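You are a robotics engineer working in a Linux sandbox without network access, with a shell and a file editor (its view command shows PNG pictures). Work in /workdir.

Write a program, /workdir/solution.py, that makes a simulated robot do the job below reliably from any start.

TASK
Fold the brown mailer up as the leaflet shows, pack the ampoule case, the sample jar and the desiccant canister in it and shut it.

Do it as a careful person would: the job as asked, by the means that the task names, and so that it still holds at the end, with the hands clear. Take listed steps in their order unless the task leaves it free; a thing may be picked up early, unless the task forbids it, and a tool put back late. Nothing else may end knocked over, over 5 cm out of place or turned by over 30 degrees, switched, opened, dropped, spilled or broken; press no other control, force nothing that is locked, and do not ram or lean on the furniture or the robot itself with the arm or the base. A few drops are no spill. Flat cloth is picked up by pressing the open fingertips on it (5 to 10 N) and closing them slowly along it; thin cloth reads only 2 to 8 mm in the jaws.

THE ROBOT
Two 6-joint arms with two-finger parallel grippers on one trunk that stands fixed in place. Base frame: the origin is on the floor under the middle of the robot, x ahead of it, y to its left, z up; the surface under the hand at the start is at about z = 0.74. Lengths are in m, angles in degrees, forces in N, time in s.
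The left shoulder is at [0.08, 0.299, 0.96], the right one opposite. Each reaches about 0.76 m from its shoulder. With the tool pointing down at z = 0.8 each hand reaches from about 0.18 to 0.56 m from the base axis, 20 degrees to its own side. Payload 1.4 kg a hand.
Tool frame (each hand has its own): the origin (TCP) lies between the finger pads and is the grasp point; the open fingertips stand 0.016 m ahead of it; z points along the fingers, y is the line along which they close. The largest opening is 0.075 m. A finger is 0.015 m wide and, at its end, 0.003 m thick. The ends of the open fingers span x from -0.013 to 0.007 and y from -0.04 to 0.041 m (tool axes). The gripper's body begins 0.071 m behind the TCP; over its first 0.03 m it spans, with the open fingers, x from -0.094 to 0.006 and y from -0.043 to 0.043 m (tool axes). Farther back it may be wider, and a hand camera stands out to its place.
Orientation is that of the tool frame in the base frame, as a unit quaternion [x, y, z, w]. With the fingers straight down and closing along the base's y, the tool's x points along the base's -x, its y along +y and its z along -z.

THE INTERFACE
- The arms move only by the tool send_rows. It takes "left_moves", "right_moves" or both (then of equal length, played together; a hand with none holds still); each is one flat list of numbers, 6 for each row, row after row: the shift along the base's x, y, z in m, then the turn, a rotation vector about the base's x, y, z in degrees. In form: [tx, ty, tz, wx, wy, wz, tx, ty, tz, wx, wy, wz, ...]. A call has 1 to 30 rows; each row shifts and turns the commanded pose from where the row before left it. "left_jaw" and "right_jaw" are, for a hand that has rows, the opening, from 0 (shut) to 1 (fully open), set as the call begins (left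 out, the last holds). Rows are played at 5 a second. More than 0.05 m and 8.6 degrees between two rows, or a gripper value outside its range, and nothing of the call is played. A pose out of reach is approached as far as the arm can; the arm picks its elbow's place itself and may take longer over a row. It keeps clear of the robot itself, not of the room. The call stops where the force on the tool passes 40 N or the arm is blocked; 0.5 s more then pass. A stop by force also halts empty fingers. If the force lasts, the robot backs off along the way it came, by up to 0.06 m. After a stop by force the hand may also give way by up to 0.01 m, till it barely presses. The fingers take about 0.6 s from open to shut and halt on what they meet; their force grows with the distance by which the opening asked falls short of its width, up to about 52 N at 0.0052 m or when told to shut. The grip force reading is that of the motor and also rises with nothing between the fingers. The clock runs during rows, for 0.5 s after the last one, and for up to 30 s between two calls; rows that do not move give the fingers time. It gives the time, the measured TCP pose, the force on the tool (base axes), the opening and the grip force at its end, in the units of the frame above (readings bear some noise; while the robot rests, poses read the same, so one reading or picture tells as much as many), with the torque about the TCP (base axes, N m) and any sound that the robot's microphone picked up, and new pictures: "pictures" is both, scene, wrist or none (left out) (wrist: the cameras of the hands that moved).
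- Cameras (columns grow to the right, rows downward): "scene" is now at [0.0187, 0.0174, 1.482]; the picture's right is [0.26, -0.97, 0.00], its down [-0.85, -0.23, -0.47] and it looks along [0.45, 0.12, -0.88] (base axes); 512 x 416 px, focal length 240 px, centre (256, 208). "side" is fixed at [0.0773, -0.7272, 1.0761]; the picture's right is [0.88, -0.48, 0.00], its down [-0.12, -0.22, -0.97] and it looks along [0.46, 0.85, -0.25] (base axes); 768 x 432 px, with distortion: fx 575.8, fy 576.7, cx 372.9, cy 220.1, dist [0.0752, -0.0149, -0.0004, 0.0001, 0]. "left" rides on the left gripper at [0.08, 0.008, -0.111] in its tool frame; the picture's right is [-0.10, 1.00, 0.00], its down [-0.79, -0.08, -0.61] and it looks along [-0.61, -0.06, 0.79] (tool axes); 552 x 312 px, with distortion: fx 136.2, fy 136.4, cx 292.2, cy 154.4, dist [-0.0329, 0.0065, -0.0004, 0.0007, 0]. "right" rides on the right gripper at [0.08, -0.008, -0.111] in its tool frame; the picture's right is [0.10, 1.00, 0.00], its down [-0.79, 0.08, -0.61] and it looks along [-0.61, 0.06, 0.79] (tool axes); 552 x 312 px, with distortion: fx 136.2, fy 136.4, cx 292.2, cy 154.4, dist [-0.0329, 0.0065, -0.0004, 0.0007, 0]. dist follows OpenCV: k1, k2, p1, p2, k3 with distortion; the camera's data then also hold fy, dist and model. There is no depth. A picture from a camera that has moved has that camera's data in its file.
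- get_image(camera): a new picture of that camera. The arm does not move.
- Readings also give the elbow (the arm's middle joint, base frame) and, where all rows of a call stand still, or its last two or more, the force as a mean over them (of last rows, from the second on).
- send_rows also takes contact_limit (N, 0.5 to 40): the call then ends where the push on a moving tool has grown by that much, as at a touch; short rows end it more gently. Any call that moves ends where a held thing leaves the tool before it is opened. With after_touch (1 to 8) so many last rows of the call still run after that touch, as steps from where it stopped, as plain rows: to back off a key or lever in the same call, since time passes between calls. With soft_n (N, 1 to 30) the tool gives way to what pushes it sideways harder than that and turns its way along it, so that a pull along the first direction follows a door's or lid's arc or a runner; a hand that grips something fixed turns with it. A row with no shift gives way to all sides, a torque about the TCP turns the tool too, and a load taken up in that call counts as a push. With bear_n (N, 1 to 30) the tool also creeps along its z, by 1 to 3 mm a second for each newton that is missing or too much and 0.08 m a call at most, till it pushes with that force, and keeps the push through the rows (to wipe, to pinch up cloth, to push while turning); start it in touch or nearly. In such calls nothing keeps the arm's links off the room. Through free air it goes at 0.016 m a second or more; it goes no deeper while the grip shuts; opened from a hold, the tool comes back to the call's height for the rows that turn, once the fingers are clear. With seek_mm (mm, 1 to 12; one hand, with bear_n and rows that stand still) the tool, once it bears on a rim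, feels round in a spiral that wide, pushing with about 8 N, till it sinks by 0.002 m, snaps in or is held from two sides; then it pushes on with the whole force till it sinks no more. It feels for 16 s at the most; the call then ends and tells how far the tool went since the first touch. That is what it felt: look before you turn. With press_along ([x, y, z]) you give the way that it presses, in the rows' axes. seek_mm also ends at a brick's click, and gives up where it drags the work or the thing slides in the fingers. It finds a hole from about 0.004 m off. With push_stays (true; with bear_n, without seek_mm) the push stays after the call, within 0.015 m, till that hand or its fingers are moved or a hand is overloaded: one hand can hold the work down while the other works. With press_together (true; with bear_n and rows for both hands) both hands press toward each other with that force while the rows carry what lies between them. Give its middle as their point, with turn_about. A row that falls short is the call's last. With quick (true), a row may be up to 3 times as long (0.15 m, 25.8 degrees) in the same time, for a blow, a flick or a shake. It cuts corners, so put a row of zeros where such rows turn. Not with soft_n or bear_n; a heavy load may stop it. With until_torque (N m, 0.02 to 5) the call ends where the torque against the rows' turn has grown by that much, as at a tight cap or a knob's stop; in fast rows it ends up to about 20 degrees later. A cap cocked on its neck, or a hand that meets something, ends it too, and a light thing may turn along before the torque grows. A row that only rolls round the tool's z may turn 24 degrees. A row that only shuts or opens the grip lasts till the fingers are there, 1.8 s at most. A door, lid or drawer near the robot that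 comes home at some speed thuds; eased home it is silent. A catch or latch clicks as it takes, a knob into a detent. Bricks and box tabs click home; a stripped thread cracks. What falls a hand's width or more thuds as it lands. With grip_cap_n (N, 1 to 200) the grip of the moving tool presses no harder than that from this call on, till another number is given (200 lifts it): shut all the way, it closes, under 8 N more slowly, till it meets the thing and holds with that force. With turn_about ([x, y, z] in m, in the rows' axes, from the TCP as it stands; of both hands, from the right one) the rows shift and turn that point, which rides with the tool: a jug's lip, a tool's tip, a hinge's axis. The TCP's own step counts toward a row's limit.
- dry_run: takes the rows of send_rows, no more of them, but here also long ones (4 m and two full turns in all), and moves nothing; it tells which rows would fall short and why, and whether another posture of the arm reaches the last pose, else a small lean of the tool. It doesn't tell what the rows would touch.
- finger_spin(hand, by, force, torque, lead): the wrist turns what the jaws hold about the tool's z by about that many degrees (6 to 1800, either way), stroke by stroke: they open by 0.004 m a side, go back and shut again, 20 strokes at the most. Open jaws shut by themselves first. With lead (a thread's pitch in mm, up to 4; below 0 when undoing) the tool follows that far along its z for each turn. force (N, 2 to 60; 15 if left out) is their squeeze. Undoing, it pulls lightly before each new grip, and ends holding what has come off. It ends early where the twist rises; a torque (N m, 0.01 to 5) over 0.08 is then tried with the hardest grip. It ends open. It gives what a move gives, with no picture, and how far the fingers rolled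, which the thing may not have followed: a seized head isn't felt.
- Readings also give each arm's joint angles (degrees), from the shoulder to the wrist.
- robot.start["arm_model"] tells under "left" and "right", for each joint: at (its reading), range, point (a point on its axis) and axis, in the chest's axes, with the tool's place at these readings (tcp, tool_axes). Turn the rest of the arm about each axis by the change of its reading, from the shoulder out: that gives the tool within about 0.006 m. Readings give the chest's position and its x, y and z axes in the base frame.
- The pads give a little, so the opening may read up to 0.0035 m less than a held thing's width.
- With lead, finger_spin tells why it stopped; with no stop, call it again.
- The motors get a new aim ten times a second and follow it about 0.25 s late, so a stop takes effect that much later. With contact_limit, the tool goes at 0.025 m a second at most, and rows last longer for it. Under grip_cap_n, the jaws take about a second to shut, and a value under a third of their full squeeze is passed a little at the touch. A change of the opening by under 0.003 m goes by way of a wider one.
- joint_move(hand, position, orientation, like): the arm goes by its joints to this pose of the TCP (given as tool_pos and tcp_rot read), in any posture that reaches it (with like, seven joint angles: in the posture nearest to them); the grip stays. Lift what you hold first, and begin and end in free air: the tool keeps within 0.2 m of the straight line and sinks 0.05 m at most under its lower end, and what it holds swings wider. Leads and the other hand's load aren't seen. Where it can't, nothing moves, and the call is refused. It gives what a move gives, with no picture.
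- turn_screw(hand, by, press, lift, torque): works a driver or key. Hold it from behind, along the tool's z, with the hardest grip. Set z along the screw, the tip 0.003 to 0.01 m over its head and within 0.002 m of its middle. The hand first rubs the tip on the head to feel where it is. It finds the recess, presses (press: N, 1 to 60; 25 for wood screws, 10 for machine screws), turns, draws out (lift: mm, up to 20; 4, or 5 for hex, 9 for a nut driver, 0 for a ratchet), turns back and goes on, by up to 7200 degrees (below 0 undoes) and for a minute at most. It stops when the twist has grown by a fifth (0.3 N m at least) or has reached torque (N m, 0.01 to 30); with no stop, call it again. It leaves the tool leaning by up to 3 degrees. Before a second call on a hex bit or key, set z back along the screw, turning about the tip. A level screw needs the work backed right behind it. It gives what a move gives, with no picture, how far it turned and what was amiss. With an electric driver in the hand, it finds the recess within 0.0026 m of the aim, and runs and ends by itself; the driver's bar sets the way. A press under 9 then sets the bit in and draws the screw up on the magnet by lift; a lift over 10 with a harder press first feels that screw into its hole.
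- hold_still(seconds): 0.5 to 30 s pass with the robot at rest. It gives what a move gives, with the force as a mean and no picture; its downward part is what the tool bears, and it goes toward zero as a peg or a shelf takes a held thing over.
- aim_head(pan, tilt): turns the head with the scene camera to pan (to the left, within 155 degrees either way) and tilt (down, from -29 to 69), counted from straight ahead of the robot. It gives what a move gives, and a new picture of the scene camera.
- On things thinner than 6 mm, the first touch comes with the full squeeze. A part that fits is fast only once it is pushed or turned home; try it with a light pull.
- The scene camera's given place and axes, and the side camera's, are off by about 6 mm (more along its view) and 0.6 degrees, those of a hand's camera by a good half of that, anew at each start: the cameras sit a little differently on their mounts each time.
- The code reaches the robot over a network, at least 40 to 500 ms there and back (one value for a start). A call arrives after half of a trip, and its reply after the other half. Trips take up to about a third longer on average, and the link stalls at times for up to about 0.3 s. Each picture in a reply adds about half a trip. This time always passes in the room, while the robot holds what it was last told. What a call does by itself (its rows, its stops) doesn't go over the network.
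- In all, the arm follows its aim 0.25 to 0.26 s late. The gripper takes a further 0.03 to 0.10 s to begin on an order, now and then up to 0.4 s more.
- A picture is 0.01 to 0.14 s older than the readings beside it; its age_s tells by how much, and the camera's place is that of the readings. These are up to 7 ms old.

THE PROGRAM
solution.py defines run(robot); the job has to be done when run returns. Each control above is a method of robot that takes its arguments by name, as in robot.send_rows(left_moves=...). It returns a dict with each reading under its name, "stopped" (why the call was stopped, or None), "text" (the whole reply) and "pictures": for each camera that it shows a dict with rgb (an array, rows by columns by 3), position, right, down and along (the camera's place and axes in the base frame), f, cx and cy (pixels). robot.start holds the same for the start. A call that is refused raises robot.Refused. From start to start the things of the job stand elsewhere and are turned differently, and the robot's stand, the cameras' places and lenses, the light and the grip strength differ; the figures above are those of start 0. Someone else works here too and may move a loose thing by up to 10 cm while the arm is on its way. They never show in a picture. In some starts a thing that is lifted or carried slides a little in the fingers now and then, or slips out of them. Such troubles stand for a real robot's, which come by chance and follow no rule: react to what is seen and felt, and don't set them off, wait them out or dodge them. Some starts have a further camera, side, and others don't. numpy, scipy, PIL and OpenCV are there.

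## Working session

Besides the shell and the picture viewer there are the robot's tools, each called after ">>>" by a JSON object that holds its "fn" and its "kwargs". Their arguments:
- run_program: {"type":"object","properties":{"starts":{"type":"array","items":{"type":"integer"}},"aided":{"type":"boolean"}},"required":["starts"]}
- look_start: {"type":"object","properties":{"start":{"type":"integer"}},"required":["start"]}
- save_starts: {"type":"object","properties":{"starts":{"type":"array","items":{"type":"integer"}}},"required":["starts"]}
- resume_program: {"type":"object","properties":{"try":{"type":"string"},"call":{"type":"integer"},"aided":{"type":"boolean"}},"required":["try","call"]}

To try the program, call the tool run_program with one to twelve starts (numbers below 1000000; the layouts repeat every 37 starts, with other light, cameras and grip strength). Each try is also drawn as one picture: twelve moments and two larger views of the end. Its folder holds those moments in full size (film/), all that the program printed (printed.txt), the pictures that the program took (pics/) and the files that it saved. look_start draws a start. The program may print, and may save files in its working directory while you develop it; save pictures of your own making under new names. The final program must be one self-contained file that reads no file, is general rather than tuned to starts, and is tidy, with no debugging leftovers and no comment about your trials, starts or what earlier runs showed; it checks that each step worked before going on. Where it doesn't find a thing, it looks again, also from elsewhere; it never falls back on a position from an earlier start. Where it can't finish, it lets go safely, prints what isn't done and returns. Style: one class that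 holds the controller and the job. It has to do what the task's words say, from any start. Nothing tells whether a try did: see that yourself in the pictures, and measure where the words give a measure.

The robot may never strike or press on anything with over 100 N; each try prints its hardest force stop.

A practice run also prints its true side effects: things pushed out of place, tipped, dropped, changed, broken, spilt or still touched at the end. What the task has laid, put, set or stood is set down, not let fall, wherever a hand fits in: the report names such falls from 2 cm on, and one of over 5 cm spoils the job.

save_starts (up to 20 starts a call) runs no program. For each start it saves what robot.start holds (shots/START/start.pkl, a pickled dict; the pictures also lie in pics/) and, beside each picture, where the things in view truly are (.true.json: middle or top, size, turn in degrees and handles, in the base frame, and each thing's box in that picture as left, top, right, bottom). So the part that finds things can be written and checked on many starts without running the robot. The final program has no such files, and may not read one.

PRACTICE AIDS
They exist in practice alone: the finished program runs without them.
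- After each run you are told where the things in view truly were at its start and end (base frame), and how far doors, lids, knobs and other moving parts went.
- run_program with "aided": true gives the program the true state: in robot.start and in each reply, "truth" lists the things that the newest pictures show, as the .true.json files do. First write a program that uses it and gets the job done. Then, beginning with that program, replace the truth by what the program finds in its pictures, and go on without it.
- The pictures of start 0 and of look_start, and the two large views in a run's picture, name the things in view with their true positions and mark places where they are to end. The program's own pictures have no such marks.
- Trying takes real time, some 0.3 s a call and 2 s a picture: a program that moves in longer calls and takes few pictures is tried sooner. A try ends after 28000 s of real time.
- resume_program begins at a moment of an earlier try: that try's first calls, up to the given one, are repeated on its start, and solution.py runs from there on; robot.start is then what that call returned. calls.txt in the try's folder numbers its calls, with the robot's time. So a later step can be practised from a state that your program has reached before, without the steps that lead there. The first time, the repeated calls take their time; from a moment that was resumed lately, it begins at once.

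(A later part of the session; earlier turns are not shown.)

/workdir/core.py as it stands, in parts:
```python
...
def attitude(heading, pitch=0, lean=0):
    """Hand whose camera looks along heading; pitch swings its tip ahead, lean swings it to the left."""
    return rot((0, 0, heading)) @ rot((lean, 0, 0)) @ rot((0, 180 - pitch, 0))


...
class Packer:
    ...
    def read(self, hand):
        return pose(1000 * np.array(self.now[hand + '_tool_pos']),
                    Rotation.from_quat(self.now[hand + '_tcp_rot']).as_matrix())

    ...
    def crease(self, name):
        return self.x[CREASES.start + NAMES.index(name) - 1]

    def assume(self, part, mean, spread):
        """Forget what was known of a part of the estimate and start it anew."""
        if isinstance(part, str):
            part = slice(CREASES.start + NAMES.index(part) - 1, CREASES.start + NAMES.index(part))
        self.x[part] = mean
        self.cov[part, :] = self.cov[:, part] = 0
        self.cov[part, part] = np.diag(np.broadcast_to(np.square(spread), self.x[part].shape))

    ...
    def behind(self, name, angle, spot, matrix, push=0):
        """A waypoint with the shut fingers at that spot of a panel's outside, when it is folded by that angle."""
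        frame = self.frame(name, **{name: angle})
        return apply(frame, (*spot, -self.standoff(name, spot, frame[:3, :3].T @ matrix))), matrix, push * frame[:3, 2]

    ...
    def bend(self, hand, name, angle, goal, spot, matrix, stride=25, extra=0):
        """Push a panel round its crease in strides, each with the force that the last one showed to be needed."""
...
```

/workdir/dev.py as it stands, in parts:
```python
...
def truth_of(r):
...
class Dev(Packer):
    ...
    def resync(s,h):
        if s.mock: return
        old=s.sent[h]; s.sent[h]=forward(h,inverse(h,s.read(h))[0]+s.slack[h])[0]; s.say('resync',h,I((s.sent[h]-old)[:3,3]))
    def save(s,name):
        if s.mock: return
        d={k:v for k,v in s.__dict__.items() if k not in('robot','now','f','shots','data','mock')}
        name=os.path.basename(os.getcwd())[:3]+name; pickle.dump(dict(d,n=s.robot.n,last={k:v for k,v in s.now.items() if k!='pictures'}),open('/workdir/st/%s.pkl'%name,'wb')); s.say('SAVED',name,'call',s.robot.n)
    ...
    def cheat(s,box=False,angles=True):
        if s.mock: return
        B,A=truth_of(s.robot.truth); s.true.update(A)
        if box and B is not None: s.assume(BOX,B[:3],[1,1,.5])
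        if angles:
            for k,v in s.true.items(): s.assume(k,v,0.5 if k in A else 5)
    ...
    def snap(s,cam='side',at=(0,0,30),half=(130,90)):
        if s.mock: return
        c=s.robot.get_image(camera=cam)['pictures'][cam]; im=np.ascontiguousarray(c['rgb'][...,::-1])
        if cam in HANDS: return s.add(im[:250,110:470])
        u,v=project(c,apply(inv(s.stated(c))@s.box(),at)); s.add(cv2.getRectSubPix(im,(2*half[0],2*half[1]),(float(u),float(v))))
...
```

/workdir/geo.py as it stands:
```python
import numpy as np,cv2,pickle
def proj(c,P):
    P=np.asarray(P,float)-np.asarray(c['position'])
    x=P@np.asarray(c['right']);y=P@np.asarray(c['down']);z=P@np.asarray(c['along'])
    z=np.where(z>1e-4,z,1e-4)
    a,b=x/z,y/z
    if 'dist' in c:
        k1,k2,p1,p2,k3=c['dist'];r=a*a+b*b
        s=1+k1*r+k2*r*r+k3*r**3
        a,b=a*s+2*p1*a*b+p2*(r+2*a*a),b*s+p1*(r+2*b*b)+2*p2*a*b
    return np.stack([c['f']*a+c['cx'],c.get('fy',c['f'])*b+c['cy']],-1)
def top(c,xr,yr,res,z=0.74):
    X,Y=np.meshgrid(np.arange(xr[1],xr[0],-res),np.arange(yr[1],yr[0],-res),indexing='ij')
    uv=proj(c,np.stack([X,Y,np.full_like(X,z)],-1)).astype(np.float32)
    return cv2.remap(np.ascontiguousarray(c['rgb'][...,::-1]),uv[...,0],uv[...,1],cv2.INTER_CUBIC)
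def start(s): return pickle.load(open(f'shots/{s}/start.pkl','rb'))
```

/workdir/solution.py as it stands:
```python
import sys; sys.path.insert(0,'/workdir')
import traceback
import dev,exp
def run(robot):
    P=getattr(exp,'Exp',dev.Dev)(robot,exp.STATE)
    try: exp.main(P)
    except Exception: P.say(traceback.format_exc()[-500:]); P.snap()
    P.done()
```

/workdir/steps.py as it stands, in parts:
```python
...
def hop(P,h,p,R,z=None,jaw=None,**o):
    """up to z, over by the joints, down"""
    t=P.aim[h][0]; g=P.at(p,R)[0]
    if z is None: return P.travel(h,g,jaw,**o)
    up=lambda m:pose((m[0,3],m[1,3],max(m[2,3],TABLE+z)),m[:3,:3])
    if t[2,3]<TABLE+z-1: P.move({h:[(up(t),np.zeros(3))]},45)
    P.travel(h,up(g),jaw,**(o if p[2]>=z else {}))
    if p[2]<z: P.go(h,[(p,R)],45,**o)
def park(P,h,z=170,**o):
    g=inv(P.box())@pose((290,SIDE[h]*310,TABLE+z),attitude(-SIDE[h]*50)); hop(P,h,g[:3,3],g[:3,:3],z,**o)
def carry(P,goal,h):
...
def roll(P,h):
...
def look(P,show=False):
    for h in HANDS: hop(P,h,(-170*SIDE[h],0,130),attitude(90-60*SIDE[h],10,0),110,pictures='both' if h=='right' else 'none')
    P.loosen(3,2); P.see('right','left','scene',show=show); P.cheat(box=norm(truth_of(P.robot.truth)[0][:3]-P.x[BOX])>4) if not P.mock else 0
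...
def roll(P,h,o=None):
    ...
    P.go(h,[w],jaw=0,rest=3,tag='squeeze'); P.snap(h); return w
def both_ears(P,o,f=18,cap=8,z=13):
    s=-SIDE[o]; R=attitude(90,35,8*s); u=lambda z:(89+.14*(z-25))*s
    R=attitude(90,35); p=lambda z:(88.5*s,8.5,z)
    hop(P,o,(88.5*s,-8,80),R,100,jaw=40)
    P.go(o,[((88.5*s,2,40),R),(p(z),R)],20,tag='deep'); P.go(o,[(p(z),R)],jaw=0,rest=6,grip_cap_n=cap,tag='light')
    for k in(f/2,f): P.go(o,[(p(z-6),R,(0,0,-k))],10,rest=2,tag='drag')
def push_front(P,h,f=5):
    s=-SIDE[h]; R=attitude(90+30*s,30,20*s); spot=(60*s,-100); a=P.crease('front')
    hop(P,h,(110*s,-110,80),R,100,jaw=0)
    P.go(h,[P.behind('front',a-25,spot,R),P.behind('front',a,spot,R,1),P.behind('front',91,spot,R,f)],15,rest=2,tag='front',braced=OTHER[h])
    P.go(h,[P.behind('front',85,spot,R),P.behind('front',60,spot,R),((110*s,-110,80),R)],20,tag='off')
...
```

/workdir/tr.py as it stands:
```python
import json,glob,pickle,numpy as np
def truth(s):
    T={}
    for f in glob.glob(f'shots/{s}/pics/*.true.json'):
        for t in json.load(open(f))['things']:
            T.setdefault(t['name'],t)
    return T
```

```bash
cd /workdir && python - <<'E'
s=open('/workdir/steps.py').read()
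i=s.index('def both_ears'); j=s.index('def push_front')
s=s[:i]+'''def both_ears(P,o,f=15,cap=3):
    s=-SIDE[o]; R=attitude(90,35); p=lambda z:(88.5*s,10,z)
    hop(P,o,(88.5*s,-8,80),R,100,jaw=40)
    P.go(o,[((88.5*s,2,40),R),(p(14),R)],20,tag='deep'); P.go(o,[(p(13),R)],jaw=12,rest=1)
    P.go(o,[(p(7),R),(p(7),R,(0,0,-4))],5,tag='floor'); P.go(o,[(p(7),R,(0,0,-4))],jaw=0,rest=6,grip_cap_n=cap,tag='light')
    P.go(o,[(p(7),R,(0,0,-f))],10,tag='press')
'''+s[j:]
open('/workdir/steps.py','w').write(s)
s=open('/workdir/solution.py').read()
s=s.replace("traceback.format_exc()[-500:]","traceback.format_exc()[-500:] if sys.exc_info()[0].__name__!='Setback' else 'SETBACK %s'%str(sys.exc_info()[1])[:80]")
open('/workdir/solution.py','w').write(s)
E
python mock.py 36 | sed -n 3,8p
```

```text
[('l', array([-88.,  10.,  13.]))] l:Lbe=-3
floor l:Lfe=4 l:Lbe=-3 l:floor=2 l:Lout=2
light l:floor=2 l:Lfe=-2 l:Lbe=1 l:Lout=3
press l:floor=2 l:Lfe=-2 l:Lbe=1 l:Lout=3
front rplate=8 r:front=-2
off rplate=13 r:front=-3
```

>>> {"fn": "resume_program", "kwargs": {"try": "034_start36", "call": 147, "aided": true}}

```text
start 36: the program ran to its end; ended at 335 s after 27 calls; force stops 0; side effects: sample box is still touched; sample box left front ear is still touched; sample box left back ear is still touched; sample box left side is still touched; picture: runs/048_start36/film.png
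truly, at the start (base frame, m): brown mailer middle [0.416, 0.098, 0.741], turned -179.0 degrees; ampoule case middle [0.468, -0.249, 0.749], turned -117.0 degrees; brown mailer inside top [0.416, 0.094, 0.743], turned -179.0 degrees; sample jar middle [0.409, 0.336, 0.752], turned 157.0 degrees; desiccant canister middle [0.53, 0.244, 0.748], turned 15.0 degrees; brown mailer right lid wing middle [0.314, -0.068, 0.741], turned to 0.0 degrees (shut 90.0, open 0.0); brown mailer lid middle [0.417, -0.067, 0.741], turned to -0.0 degrees (shut 90.0, open 0.0); brown mailer tuck flap middle [0.418, -0.144, 0.741], turned to -0.0 degrees (shut 90.0, open 0.0); brown mailer right back ear middle [0.303, 0.015, 0.741], turned to 0.0 degrees (shut 90.0, open 0.0); brown mailer back wall middle [0.416, 0.015, 0.741], turned to -0.0 degrees (shut 90.0, open 0.0); brown mailer right front ear middle [0.301, 0.178, 0.741], turned to -0.0 degrees (shut 90.0, open 0.0); brown mailer right outer wall middle [0.293, 0.097, 0.741], turned to -0.0 degrees (shut 90.0, open 0.0); brown mailer right wall top middle [0.261, 0.096, 0.741], turned to -0.0 degrees (shut 90.0, open 0.0); brown mailer right inner wall middle [0.229, 0.096, 0.741], turned to -0.0 degrees (shut 90.0, open 0.0); brown mailer left lid wing middle [0.52, -0.066, 0.741], turned to 0.0 degrees (shut 90.0, open 0.0); brown mailer front wall middle [0.415, 0.18, 0.741], turned to 0.0 degrees (shut 90.0, open 0.0)
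truly, at the end (base frame, m): brown mailer middle [0.417, 0.02, 0.742], turned -84.0 degrees; ampoule case middle [0.468, -0.244, 0.749], turned -116.0 degrees; brown mailer inside top [0.421, 0.02, 0.744], turned -84.0 degrees; sample jar middle [0.409, 0.336, 0.752], turned 157.0 degrees; desiccant canister middle [0.509, 0.263, 0.748], turned -14.0 degrees; brown mailer left front ear middle [0.372, 0.107, 0.773], turned to 87.5 degrees (shut 90.0, open 0.0); brown mailer left outer wall middle [0.405, 0.141, 0.742], turned to 0.9 degrees (shut 90.0, open 0.0); brown mailer left back ear middle [0.445, 0.113, 0.774], turned to 89.3 degrees (shut 90.0, open 0.0); brown mailer right front ear middle [0.39, -0.073, 0.775], turned to 91.5 degrees (shut 90.0, open 0.0); brown mailer left wall top middle [0.402, 0.174, 0.742], turned to 0.0 degrees (shut 90.0, open 0.0); brown mailer right wall top middle [0.432, -0.127, 0.773], turned to 0.9 degrees (shut 90.0, open 0.0); brown mailer right outer wall middle [0.429, -0.099, 0.757], turned to 28.7 degrees (shut 90.0, open 0.0); brown mailer right back ear middle [0.463, -0.065, 0.775], turned to 91.4 degrees (shut 90.0, open 0.0); brown mailer right inner wall middle [0.435, -0.154, 0.79], turned to 1.0 degrees (shut 90.0, open 0.0); brown mailer left inner wall middle [0.399, 0.205, 0.742], turned to -0.0 degrees (shut 90.0, open 0.0); brown mailer front wall middle [0.358, 0.014, 0.77], turned to 78.7 degrees (shut 90.0, open 0.0)
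truly, parts that move: brown mailer right lid wing turns from 90 (shut) to 0 (open) degrees: 0 at the start, 0 to 0 on the way, 0 at the end; brown mailer lid turns from 90 (shut) to 0 (open) degrees: -0 at the start, -28.4 to -0 on the way, -28.1 at the end; brown mailer tuck flap turns from 90 (shut) to 0 (open) degrees: -0 at the start, -1.3 to -0 on the way, -1.3 at the end; brown mailer right back ear turns from 90 (shut) to 0 (open) degrees: 0 at the start, 0 to 102.5 on the way, 91.4 at the end; brown mailer back wall turns from 90 (shut) to 0 (open) degrees: -0 at the start, -0 to 74.2 on the way, 74 at the end; brown mailer right front ear turns from 90 (shut) to 0 (open) degrees: -0 at the start, -0 to 91.5 on the way, 91.5 at the end; brown mailer right outer wall turns from 90 (shut) to 0 (open) degrees: -0 at the start, -0 to 37.8 on the way, 28.7 at the end; brown mailer right wall top turns from 90 (shut) to 0 (open) degrees: -0 at the start, -0 to 1.2 on the way, 0.9 at the end
```

```bash
cd /workdir && cut -c1-220 v/last.txt | tail -n +7 | head -70
```

```text
155 deep L -94,4,15 e -5,-6,1 F 1,1,-2 g40.0 M=403,17,-89/0 
157 floor L -96,4,7 e -8,-6,0 F 1,1,-4 g12.2 Lbe=89 Lfe=89 M=403,18,-89/0 
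158 light L -96,4,7 e -7,-6,0 F 1,1,-4 g2.6 Lbe=88 Lfe=87 M=403,20,-90/0 
159 press L -94,6,9 e -6,-4,2 F 0,0,-15 g2.6 front=79 
163 front R 68,-50,51 e 8,14,3 F -4,6,-2 Lbe=91 Lout=4 Rout=37 M=421,20,-81/3 
164 off R 111,-109,78 e 1,1,-2 F 1,-1,0  
169 ear R 84,34,50 e -6,0,9 F 0,2,-4 back=77 Lbe=90 Lfe=86 Lout=3 Rbe=85 M=421,20,-81/2 
170 square R 100,-26,8 e 11,-50,-25 F 1,-2,-2 Lbe=89 Lfe=87 Lout=0 Rbe=84 Rfe=92 Rout=17 M=416,19,-85/0 
173 off R 100,10,78 e 0,3,-1 F 0,0,0 g24.0 Rbe=91 Rout=29 M=418,20,-84/0 
174 hard L -91,11,9 e -2,1,2 F 0,-1,-14 g2.1 Lfe=88 Lout=1 M=417,20,-84/1 
SAVED 048p1 call 174
```

```bash
cd /workdir && python - <<'E'
import pickle,numpy as np
from dev import *
for run,n0,lo in(('034',134,172),('035',147,160),('036',163,175),('038',163,170)):
    L=pickle.load(open('runs/%s_start36/log.pkl'%run,'rb')); n=n0; print('==',run,len(L)); last=None
    for name,k,r in L:
        n+=1; B,A=truth_of(r)
        row=[A.get(a,np.nan) for a in('front','back','right outer','right rim','right inner')]
        if n>=lo and name!='get_image': print(n,round(r['time']),np.array(row),'R' if 'right_moves' in k else '','L' if 'left_moves' in k else '',round(r['right_finger_gap']*1e3))
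E
```

```text
== 034 45
172 326 [ 90.   74.5  90.5  54.7 124.4] R  8
174 328 [ 89.9  75.1  89.5  41.4 114.1] R  27
175 329 [ 90.3  75.1  88.3  39.3 102. ] R  24
176 330 [89.4 74.8 86.9 39.  91.8]  L 24
177 331 [78.4 74.8 86.8 39.  91.7]  L 24
178 332 [78.4 74.8 86.8 39.  91.7]  L 24
== 035 43
160 313 [92.5 86.1 37.7  1.2  1.3] R  2
161 314 [89.5 76.8 37.6  1.2  1.3] R  24
162 316 [89.5 76.7 37.6  1.2  1.3] R  24
163 317 [89.5 76.7 37.6  1.2  1.3] R  24
164 318 [89.5 76.7 37.6  1.2  1.3] R  24
165 319 [89.5 76.7 37.6  1.2  1.3] R  0
166 320 [89.5 76.7 37.6  1.2  1.3] R  0
167 322 [89.9 76.7 85.9  4.1  3.5] R L 0
168 323 [89.9 76.7 87.8  5.4  4.5] R L 20
169 325 [89.9 76.7 88.3  5.3  4.6] R L 45
170 326 [89.9 76.7 88.3  5.   4.5] R L 75
171 327 [89.9 76.7 90.5 53.1 13.1] R L 75
173 328 [90.  76.8 90.4 70.5 14.1] R L 56
174 330 [90.1 77.  90.4 69.2 35.3] R L 59
176 331 [90.1 77.  90.4 64.  59.9] R L 50
177 332 [90.1 76.9 89.2 60.5 80.9] R L 40
178 333 [90.1 77.1 88.7 57.1 96. ] R L 31
180 334 [ 90.   77.5  89.2  53.2 107.6] R L 24
181 336 [ 90.1  77.8  89.4  52.6 111.1]  L 21
182 336 [ 90.1  78.1  89.4  52.8 111.6] R L 20
183 338 [ 90.2  78.8  90.4  52.3 123. ] R L 11
184 339 [ 90.2  79.1  90.4  53.1 122.7]  L 11
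185 340 [ 90.2  79.3  90.4  53.8 122.4] R L 11
186 341 [ 90.2  79.7  90.5  56.1 123.2] R  8
188 342 [ 90.3  79.9  90.4  51.9 120.5] R  14
189 344 [ 90.3  80.   89.6  50.3 113.2] R  30
== 036 22
175 355 [ 90.3  80.9  90.4  59.  120.6]  L 8
176 356 [ 90.3  81.   90.4  59.1 120.5]  L 8
177 357 [ 90.3  81.   90.4  59.1 120.4]  L 8
178 359 [ 90.3  81.   90.4  59.2 120.4]  L 8
179 360 [ 90.3  81.1  90.4  62.9 116.8] R  10
180 362 [ 90.3  81.2  90.5  65.6 114.3] R  15
181 363 [ 90.4  81.3  90.5  66.2 113.6] R  23
183 365 [ 90.2  81.3  90.4  60.9 118.7] R  9
184 366 [ 81.1  81.   88.8  52.7 104.9] R  30
== 038 47
170 327 [89.7 76.8 90.5 64.5 15.1] R L 75
171 328 [89.7 77.7 90.5 74.5 18.4] R L 58
172 330 [89.5 77.  88.3 59.5 88.2] R L 36
173 332 [ 89.9  77.3  88.9  55.8 102.2]  L 27
174 333 [ 89.9  77.7  89.2  54.9 106.6] R L 23
175 334 [ 90.   78.   89.2  54.7 106.8] R  23
176 336 [ 91.5  78.3  89.4  54.  109.9] R  20
177 337 [ 91.5  78.6  89.4  54.1 110.4]  L 19
178 339 [ 91.5  79.3  90.   54.6 117.4] R  13
179 340 [ 91.5  79.7  90.4  55.5 121.7] R  10
180 341 [ 91.5  80.   90.5  57.4 121.3]  L 10
181 342 [ 91.5  80.2  90.4  58.6 120.9]  L 8
182 343 [ 91.5  80.3  90.4  58.8 120.7]  L 8
183 344 [ 91.5  80.4  90.4  58.9 120.6]  L 8
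184 348 [ 91.5  80.6  90.4  59.2 120.3]  L 8
185 348 [ 91.5  80.6  90.4  59.2 120.3]  L 8
186 350 [ 91.7  80.7  90.4  59.2 120.3]  L 8
187 353 [ 91.7  80.7  90.4  59.3 120.2]  L 8
188 354 [ 91.7  80.8  90.4  59.6 120. ] R L 8
189 355 [ 91.6  80.8  90.4  60.5 119.1]  L 8
190 356 [ 91.7  80.9  90.4  60.1 119.5]  L 8
191 358 [ 91.7  80.9  90.4  60.  119.6]  L 8
192 359 [ 91.7  80.9  90.4  59.9 119.6] R  8
193 360 [ 91.4  80.9  90.4  60.  119.5] R  8
194 361 [ 91.4  80.9  90.4  60.2 119.3] R  8
195 363 [ 91.4  81.   90.4  60.2 119.3] R  8
197 364 [ 91.4  81.   90.4  60.2 119.3]  L 8
198 366 [ 91.4  81.   90.4  60.2 119.3]  L 8
199 368 [ 91.4  81.   90.4  60.3 119.3]  L 8
201 370 [ 91.4  81.1  90.4  60.3 119.3]  L 8
202 371 [ 91.4  81.1  90.4  60.3 119.2]  L 8
203 373 [ 91.4  81.1  90.4  60.3 119.3]  L 8
204 374 [ 91.4  81.1  90.4  60.3 119.2] R  8
205 376 [ 91.5  81.1  90.4  60.6 119. ]  L 8
206 378 [ 91.5  81.1  90.4  60.7 118.9] R  8
208 379 [ 91.5  81.1  90.4  60.7 118.9]  L 8
209 380 [ 81.   81.   88.5  53.7 100.9] R  30
```

```bash
cd /workdir
cat >> steps.py <<'E'
def ear(P,h,which,goal=158):
    s=-SIDE[h]; t=1 if which=='back' else -1; name=h+' '+which+' ear'; spot=(123*s,79*t); a=P.crease(name)
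    if t<0:
        R=attitude(90+20*s,25,6*s); p=P.behind(name,a-25,spot,R)[0]
        hop(P,h,p+(0,-10,60),R,80,jaw=0); P.go(h,[(p,R)],20,tag='beside')
        a=P.bend(h,name,a,20,spot,R,stride=33); R=attitude(90+35*s,25,30*s)
    else:
        R=attitude(90,25,52*s)
        P.go(h,[((175*s,0,60),R),((165*s,112,45),R)],jaw=0); P.go(h,[((140*s,112,24),R),((116*s,112,18),R)],20,tag='beside')
        P.go(h,[((118*s,85,20),R,(0,-1,0)),P.behind(name,0,spot,R,1.5)],20,tag='round'); a=0
    a=P.bend(h,name,a,goal,spot,R,stride=40)
    P.now=P.robot.hold_still(seconds=6)
    P.go(h,[P.behind(name,b,spot,R,max(0,(b-90)/35)) for b in(130,105,80,65)],15,tag='back'); p=P.behind(name,65,spot,R)[0]
    P.go(h,[(p+(40*s,0,20),R)],25)
    P.assume(name,0.58*a,6)
def ears(P,h):
    s=-SIDE[h]; o=OTHER[h]; R=attitude(90,22,-s*15)
    hop(P,h,(175*s,-90,80),attitude(90+20*s,25,6*s),80,jaw=0)
    hop(P,o,(-42*s,0,70),R,100,jaw=0); P.go(o,[((-42*s,-5,14),R),((-42*s,-29,13),R)],20)
    P.go(o,[((-42*s,-29,6),R),((-42*s,-29,6),R,(0,0,-17))],10,tag='hold'); P.cheat()
    ear(P,h,'front'); P.cheat(); ear(P,h,'back')
def unpress(P,o):
    t=inv(P.box())@P.aim[o][0]; p,R=t[:3,3],t[:3,:3]; P.go(o,[(p,R),(p+(0,0,8),R),(p+(0,25,15),R),(p+(0,25,95),R)])
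E
cat > exp.py <<'E'
from steps import *
STATE='/workdir/st/040a2.pkl'
def main(P):
    P.card=True
    P.cheat(box=True); P.go('right',[((60,320,100),attitude(180,0,40))]); park(P,'right'); P.resync('right'); carry(P,(405,70,-90),'left'); look(P); P.resync('right'); P.resync('left'); P.save('b0')
    P.keys=('back','front')
    ears(P,'right'); unpress(P,'left'); look(P); ears(P,'left'); unpress(P,'right'); look(P); P.save('b1'); P.snap('scene',half=(80,55))
E
python mock.py 36 | tail -n +6
```

```text
[('l', array([-42., -29.,  13.]))] l:front=-3
hold l:floor=1 l:front=-7
beside rplate=11
[('r', array([120., -72.,  27.]))] rplate=13 r:Rfe=-4
[('r', array([125., -51.,  26.]))] r:Rfe=2
round r:Rbe=-2
[('r', array([62., 34., 26.]))] r:back=3 r:Rbe=3
[('l', array([-42.,  -4., 101.]))] l:floor=1 l:front=-7
[('r', array([ 42., -29.,  13.]))] r:front=-2
hold r:floor=2 r:front=-7
beside lplate=11
[('l', array([-120.,  -72.,   27.]))] lplate=13 l:Lfe=-4
[('l', array([-125.,  -51.,   26.]))] l:Lfe=3
[('l', array([-62.,  34.,  26.]))] l:back=3 l:Lbe=3
[('r', array([ 42.,  -4., 101.]))] r:floor=2 r:front=-7
time 130
```

```bash
cd /workdir && cat exp.py && wc -l core.py steps.py dev.py
```

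```text
from steps import *
STATE='/workdir/st/040a2.pkl'
def main(P):
    P.card=True
    P.cheat(box=True); P.go('right',[((60,320,100),attitude(180,0,40))]); park(P,'right'); P.resync('right'); carry(P,(405,70,-90),'left'); look(P); P.resync('right'); P.resync('left'); P.save('b0')
    P.keys=('back','front')
    ears(P,'right'); unpress(P,'left'); look(P); ears(P,'left'); unpress(P,'right'); look(P); P.save('b1'); P.snap('scene',half=(80,55))
  606 core.py
  247 steps.py
  100 dev.py
  953 total
```

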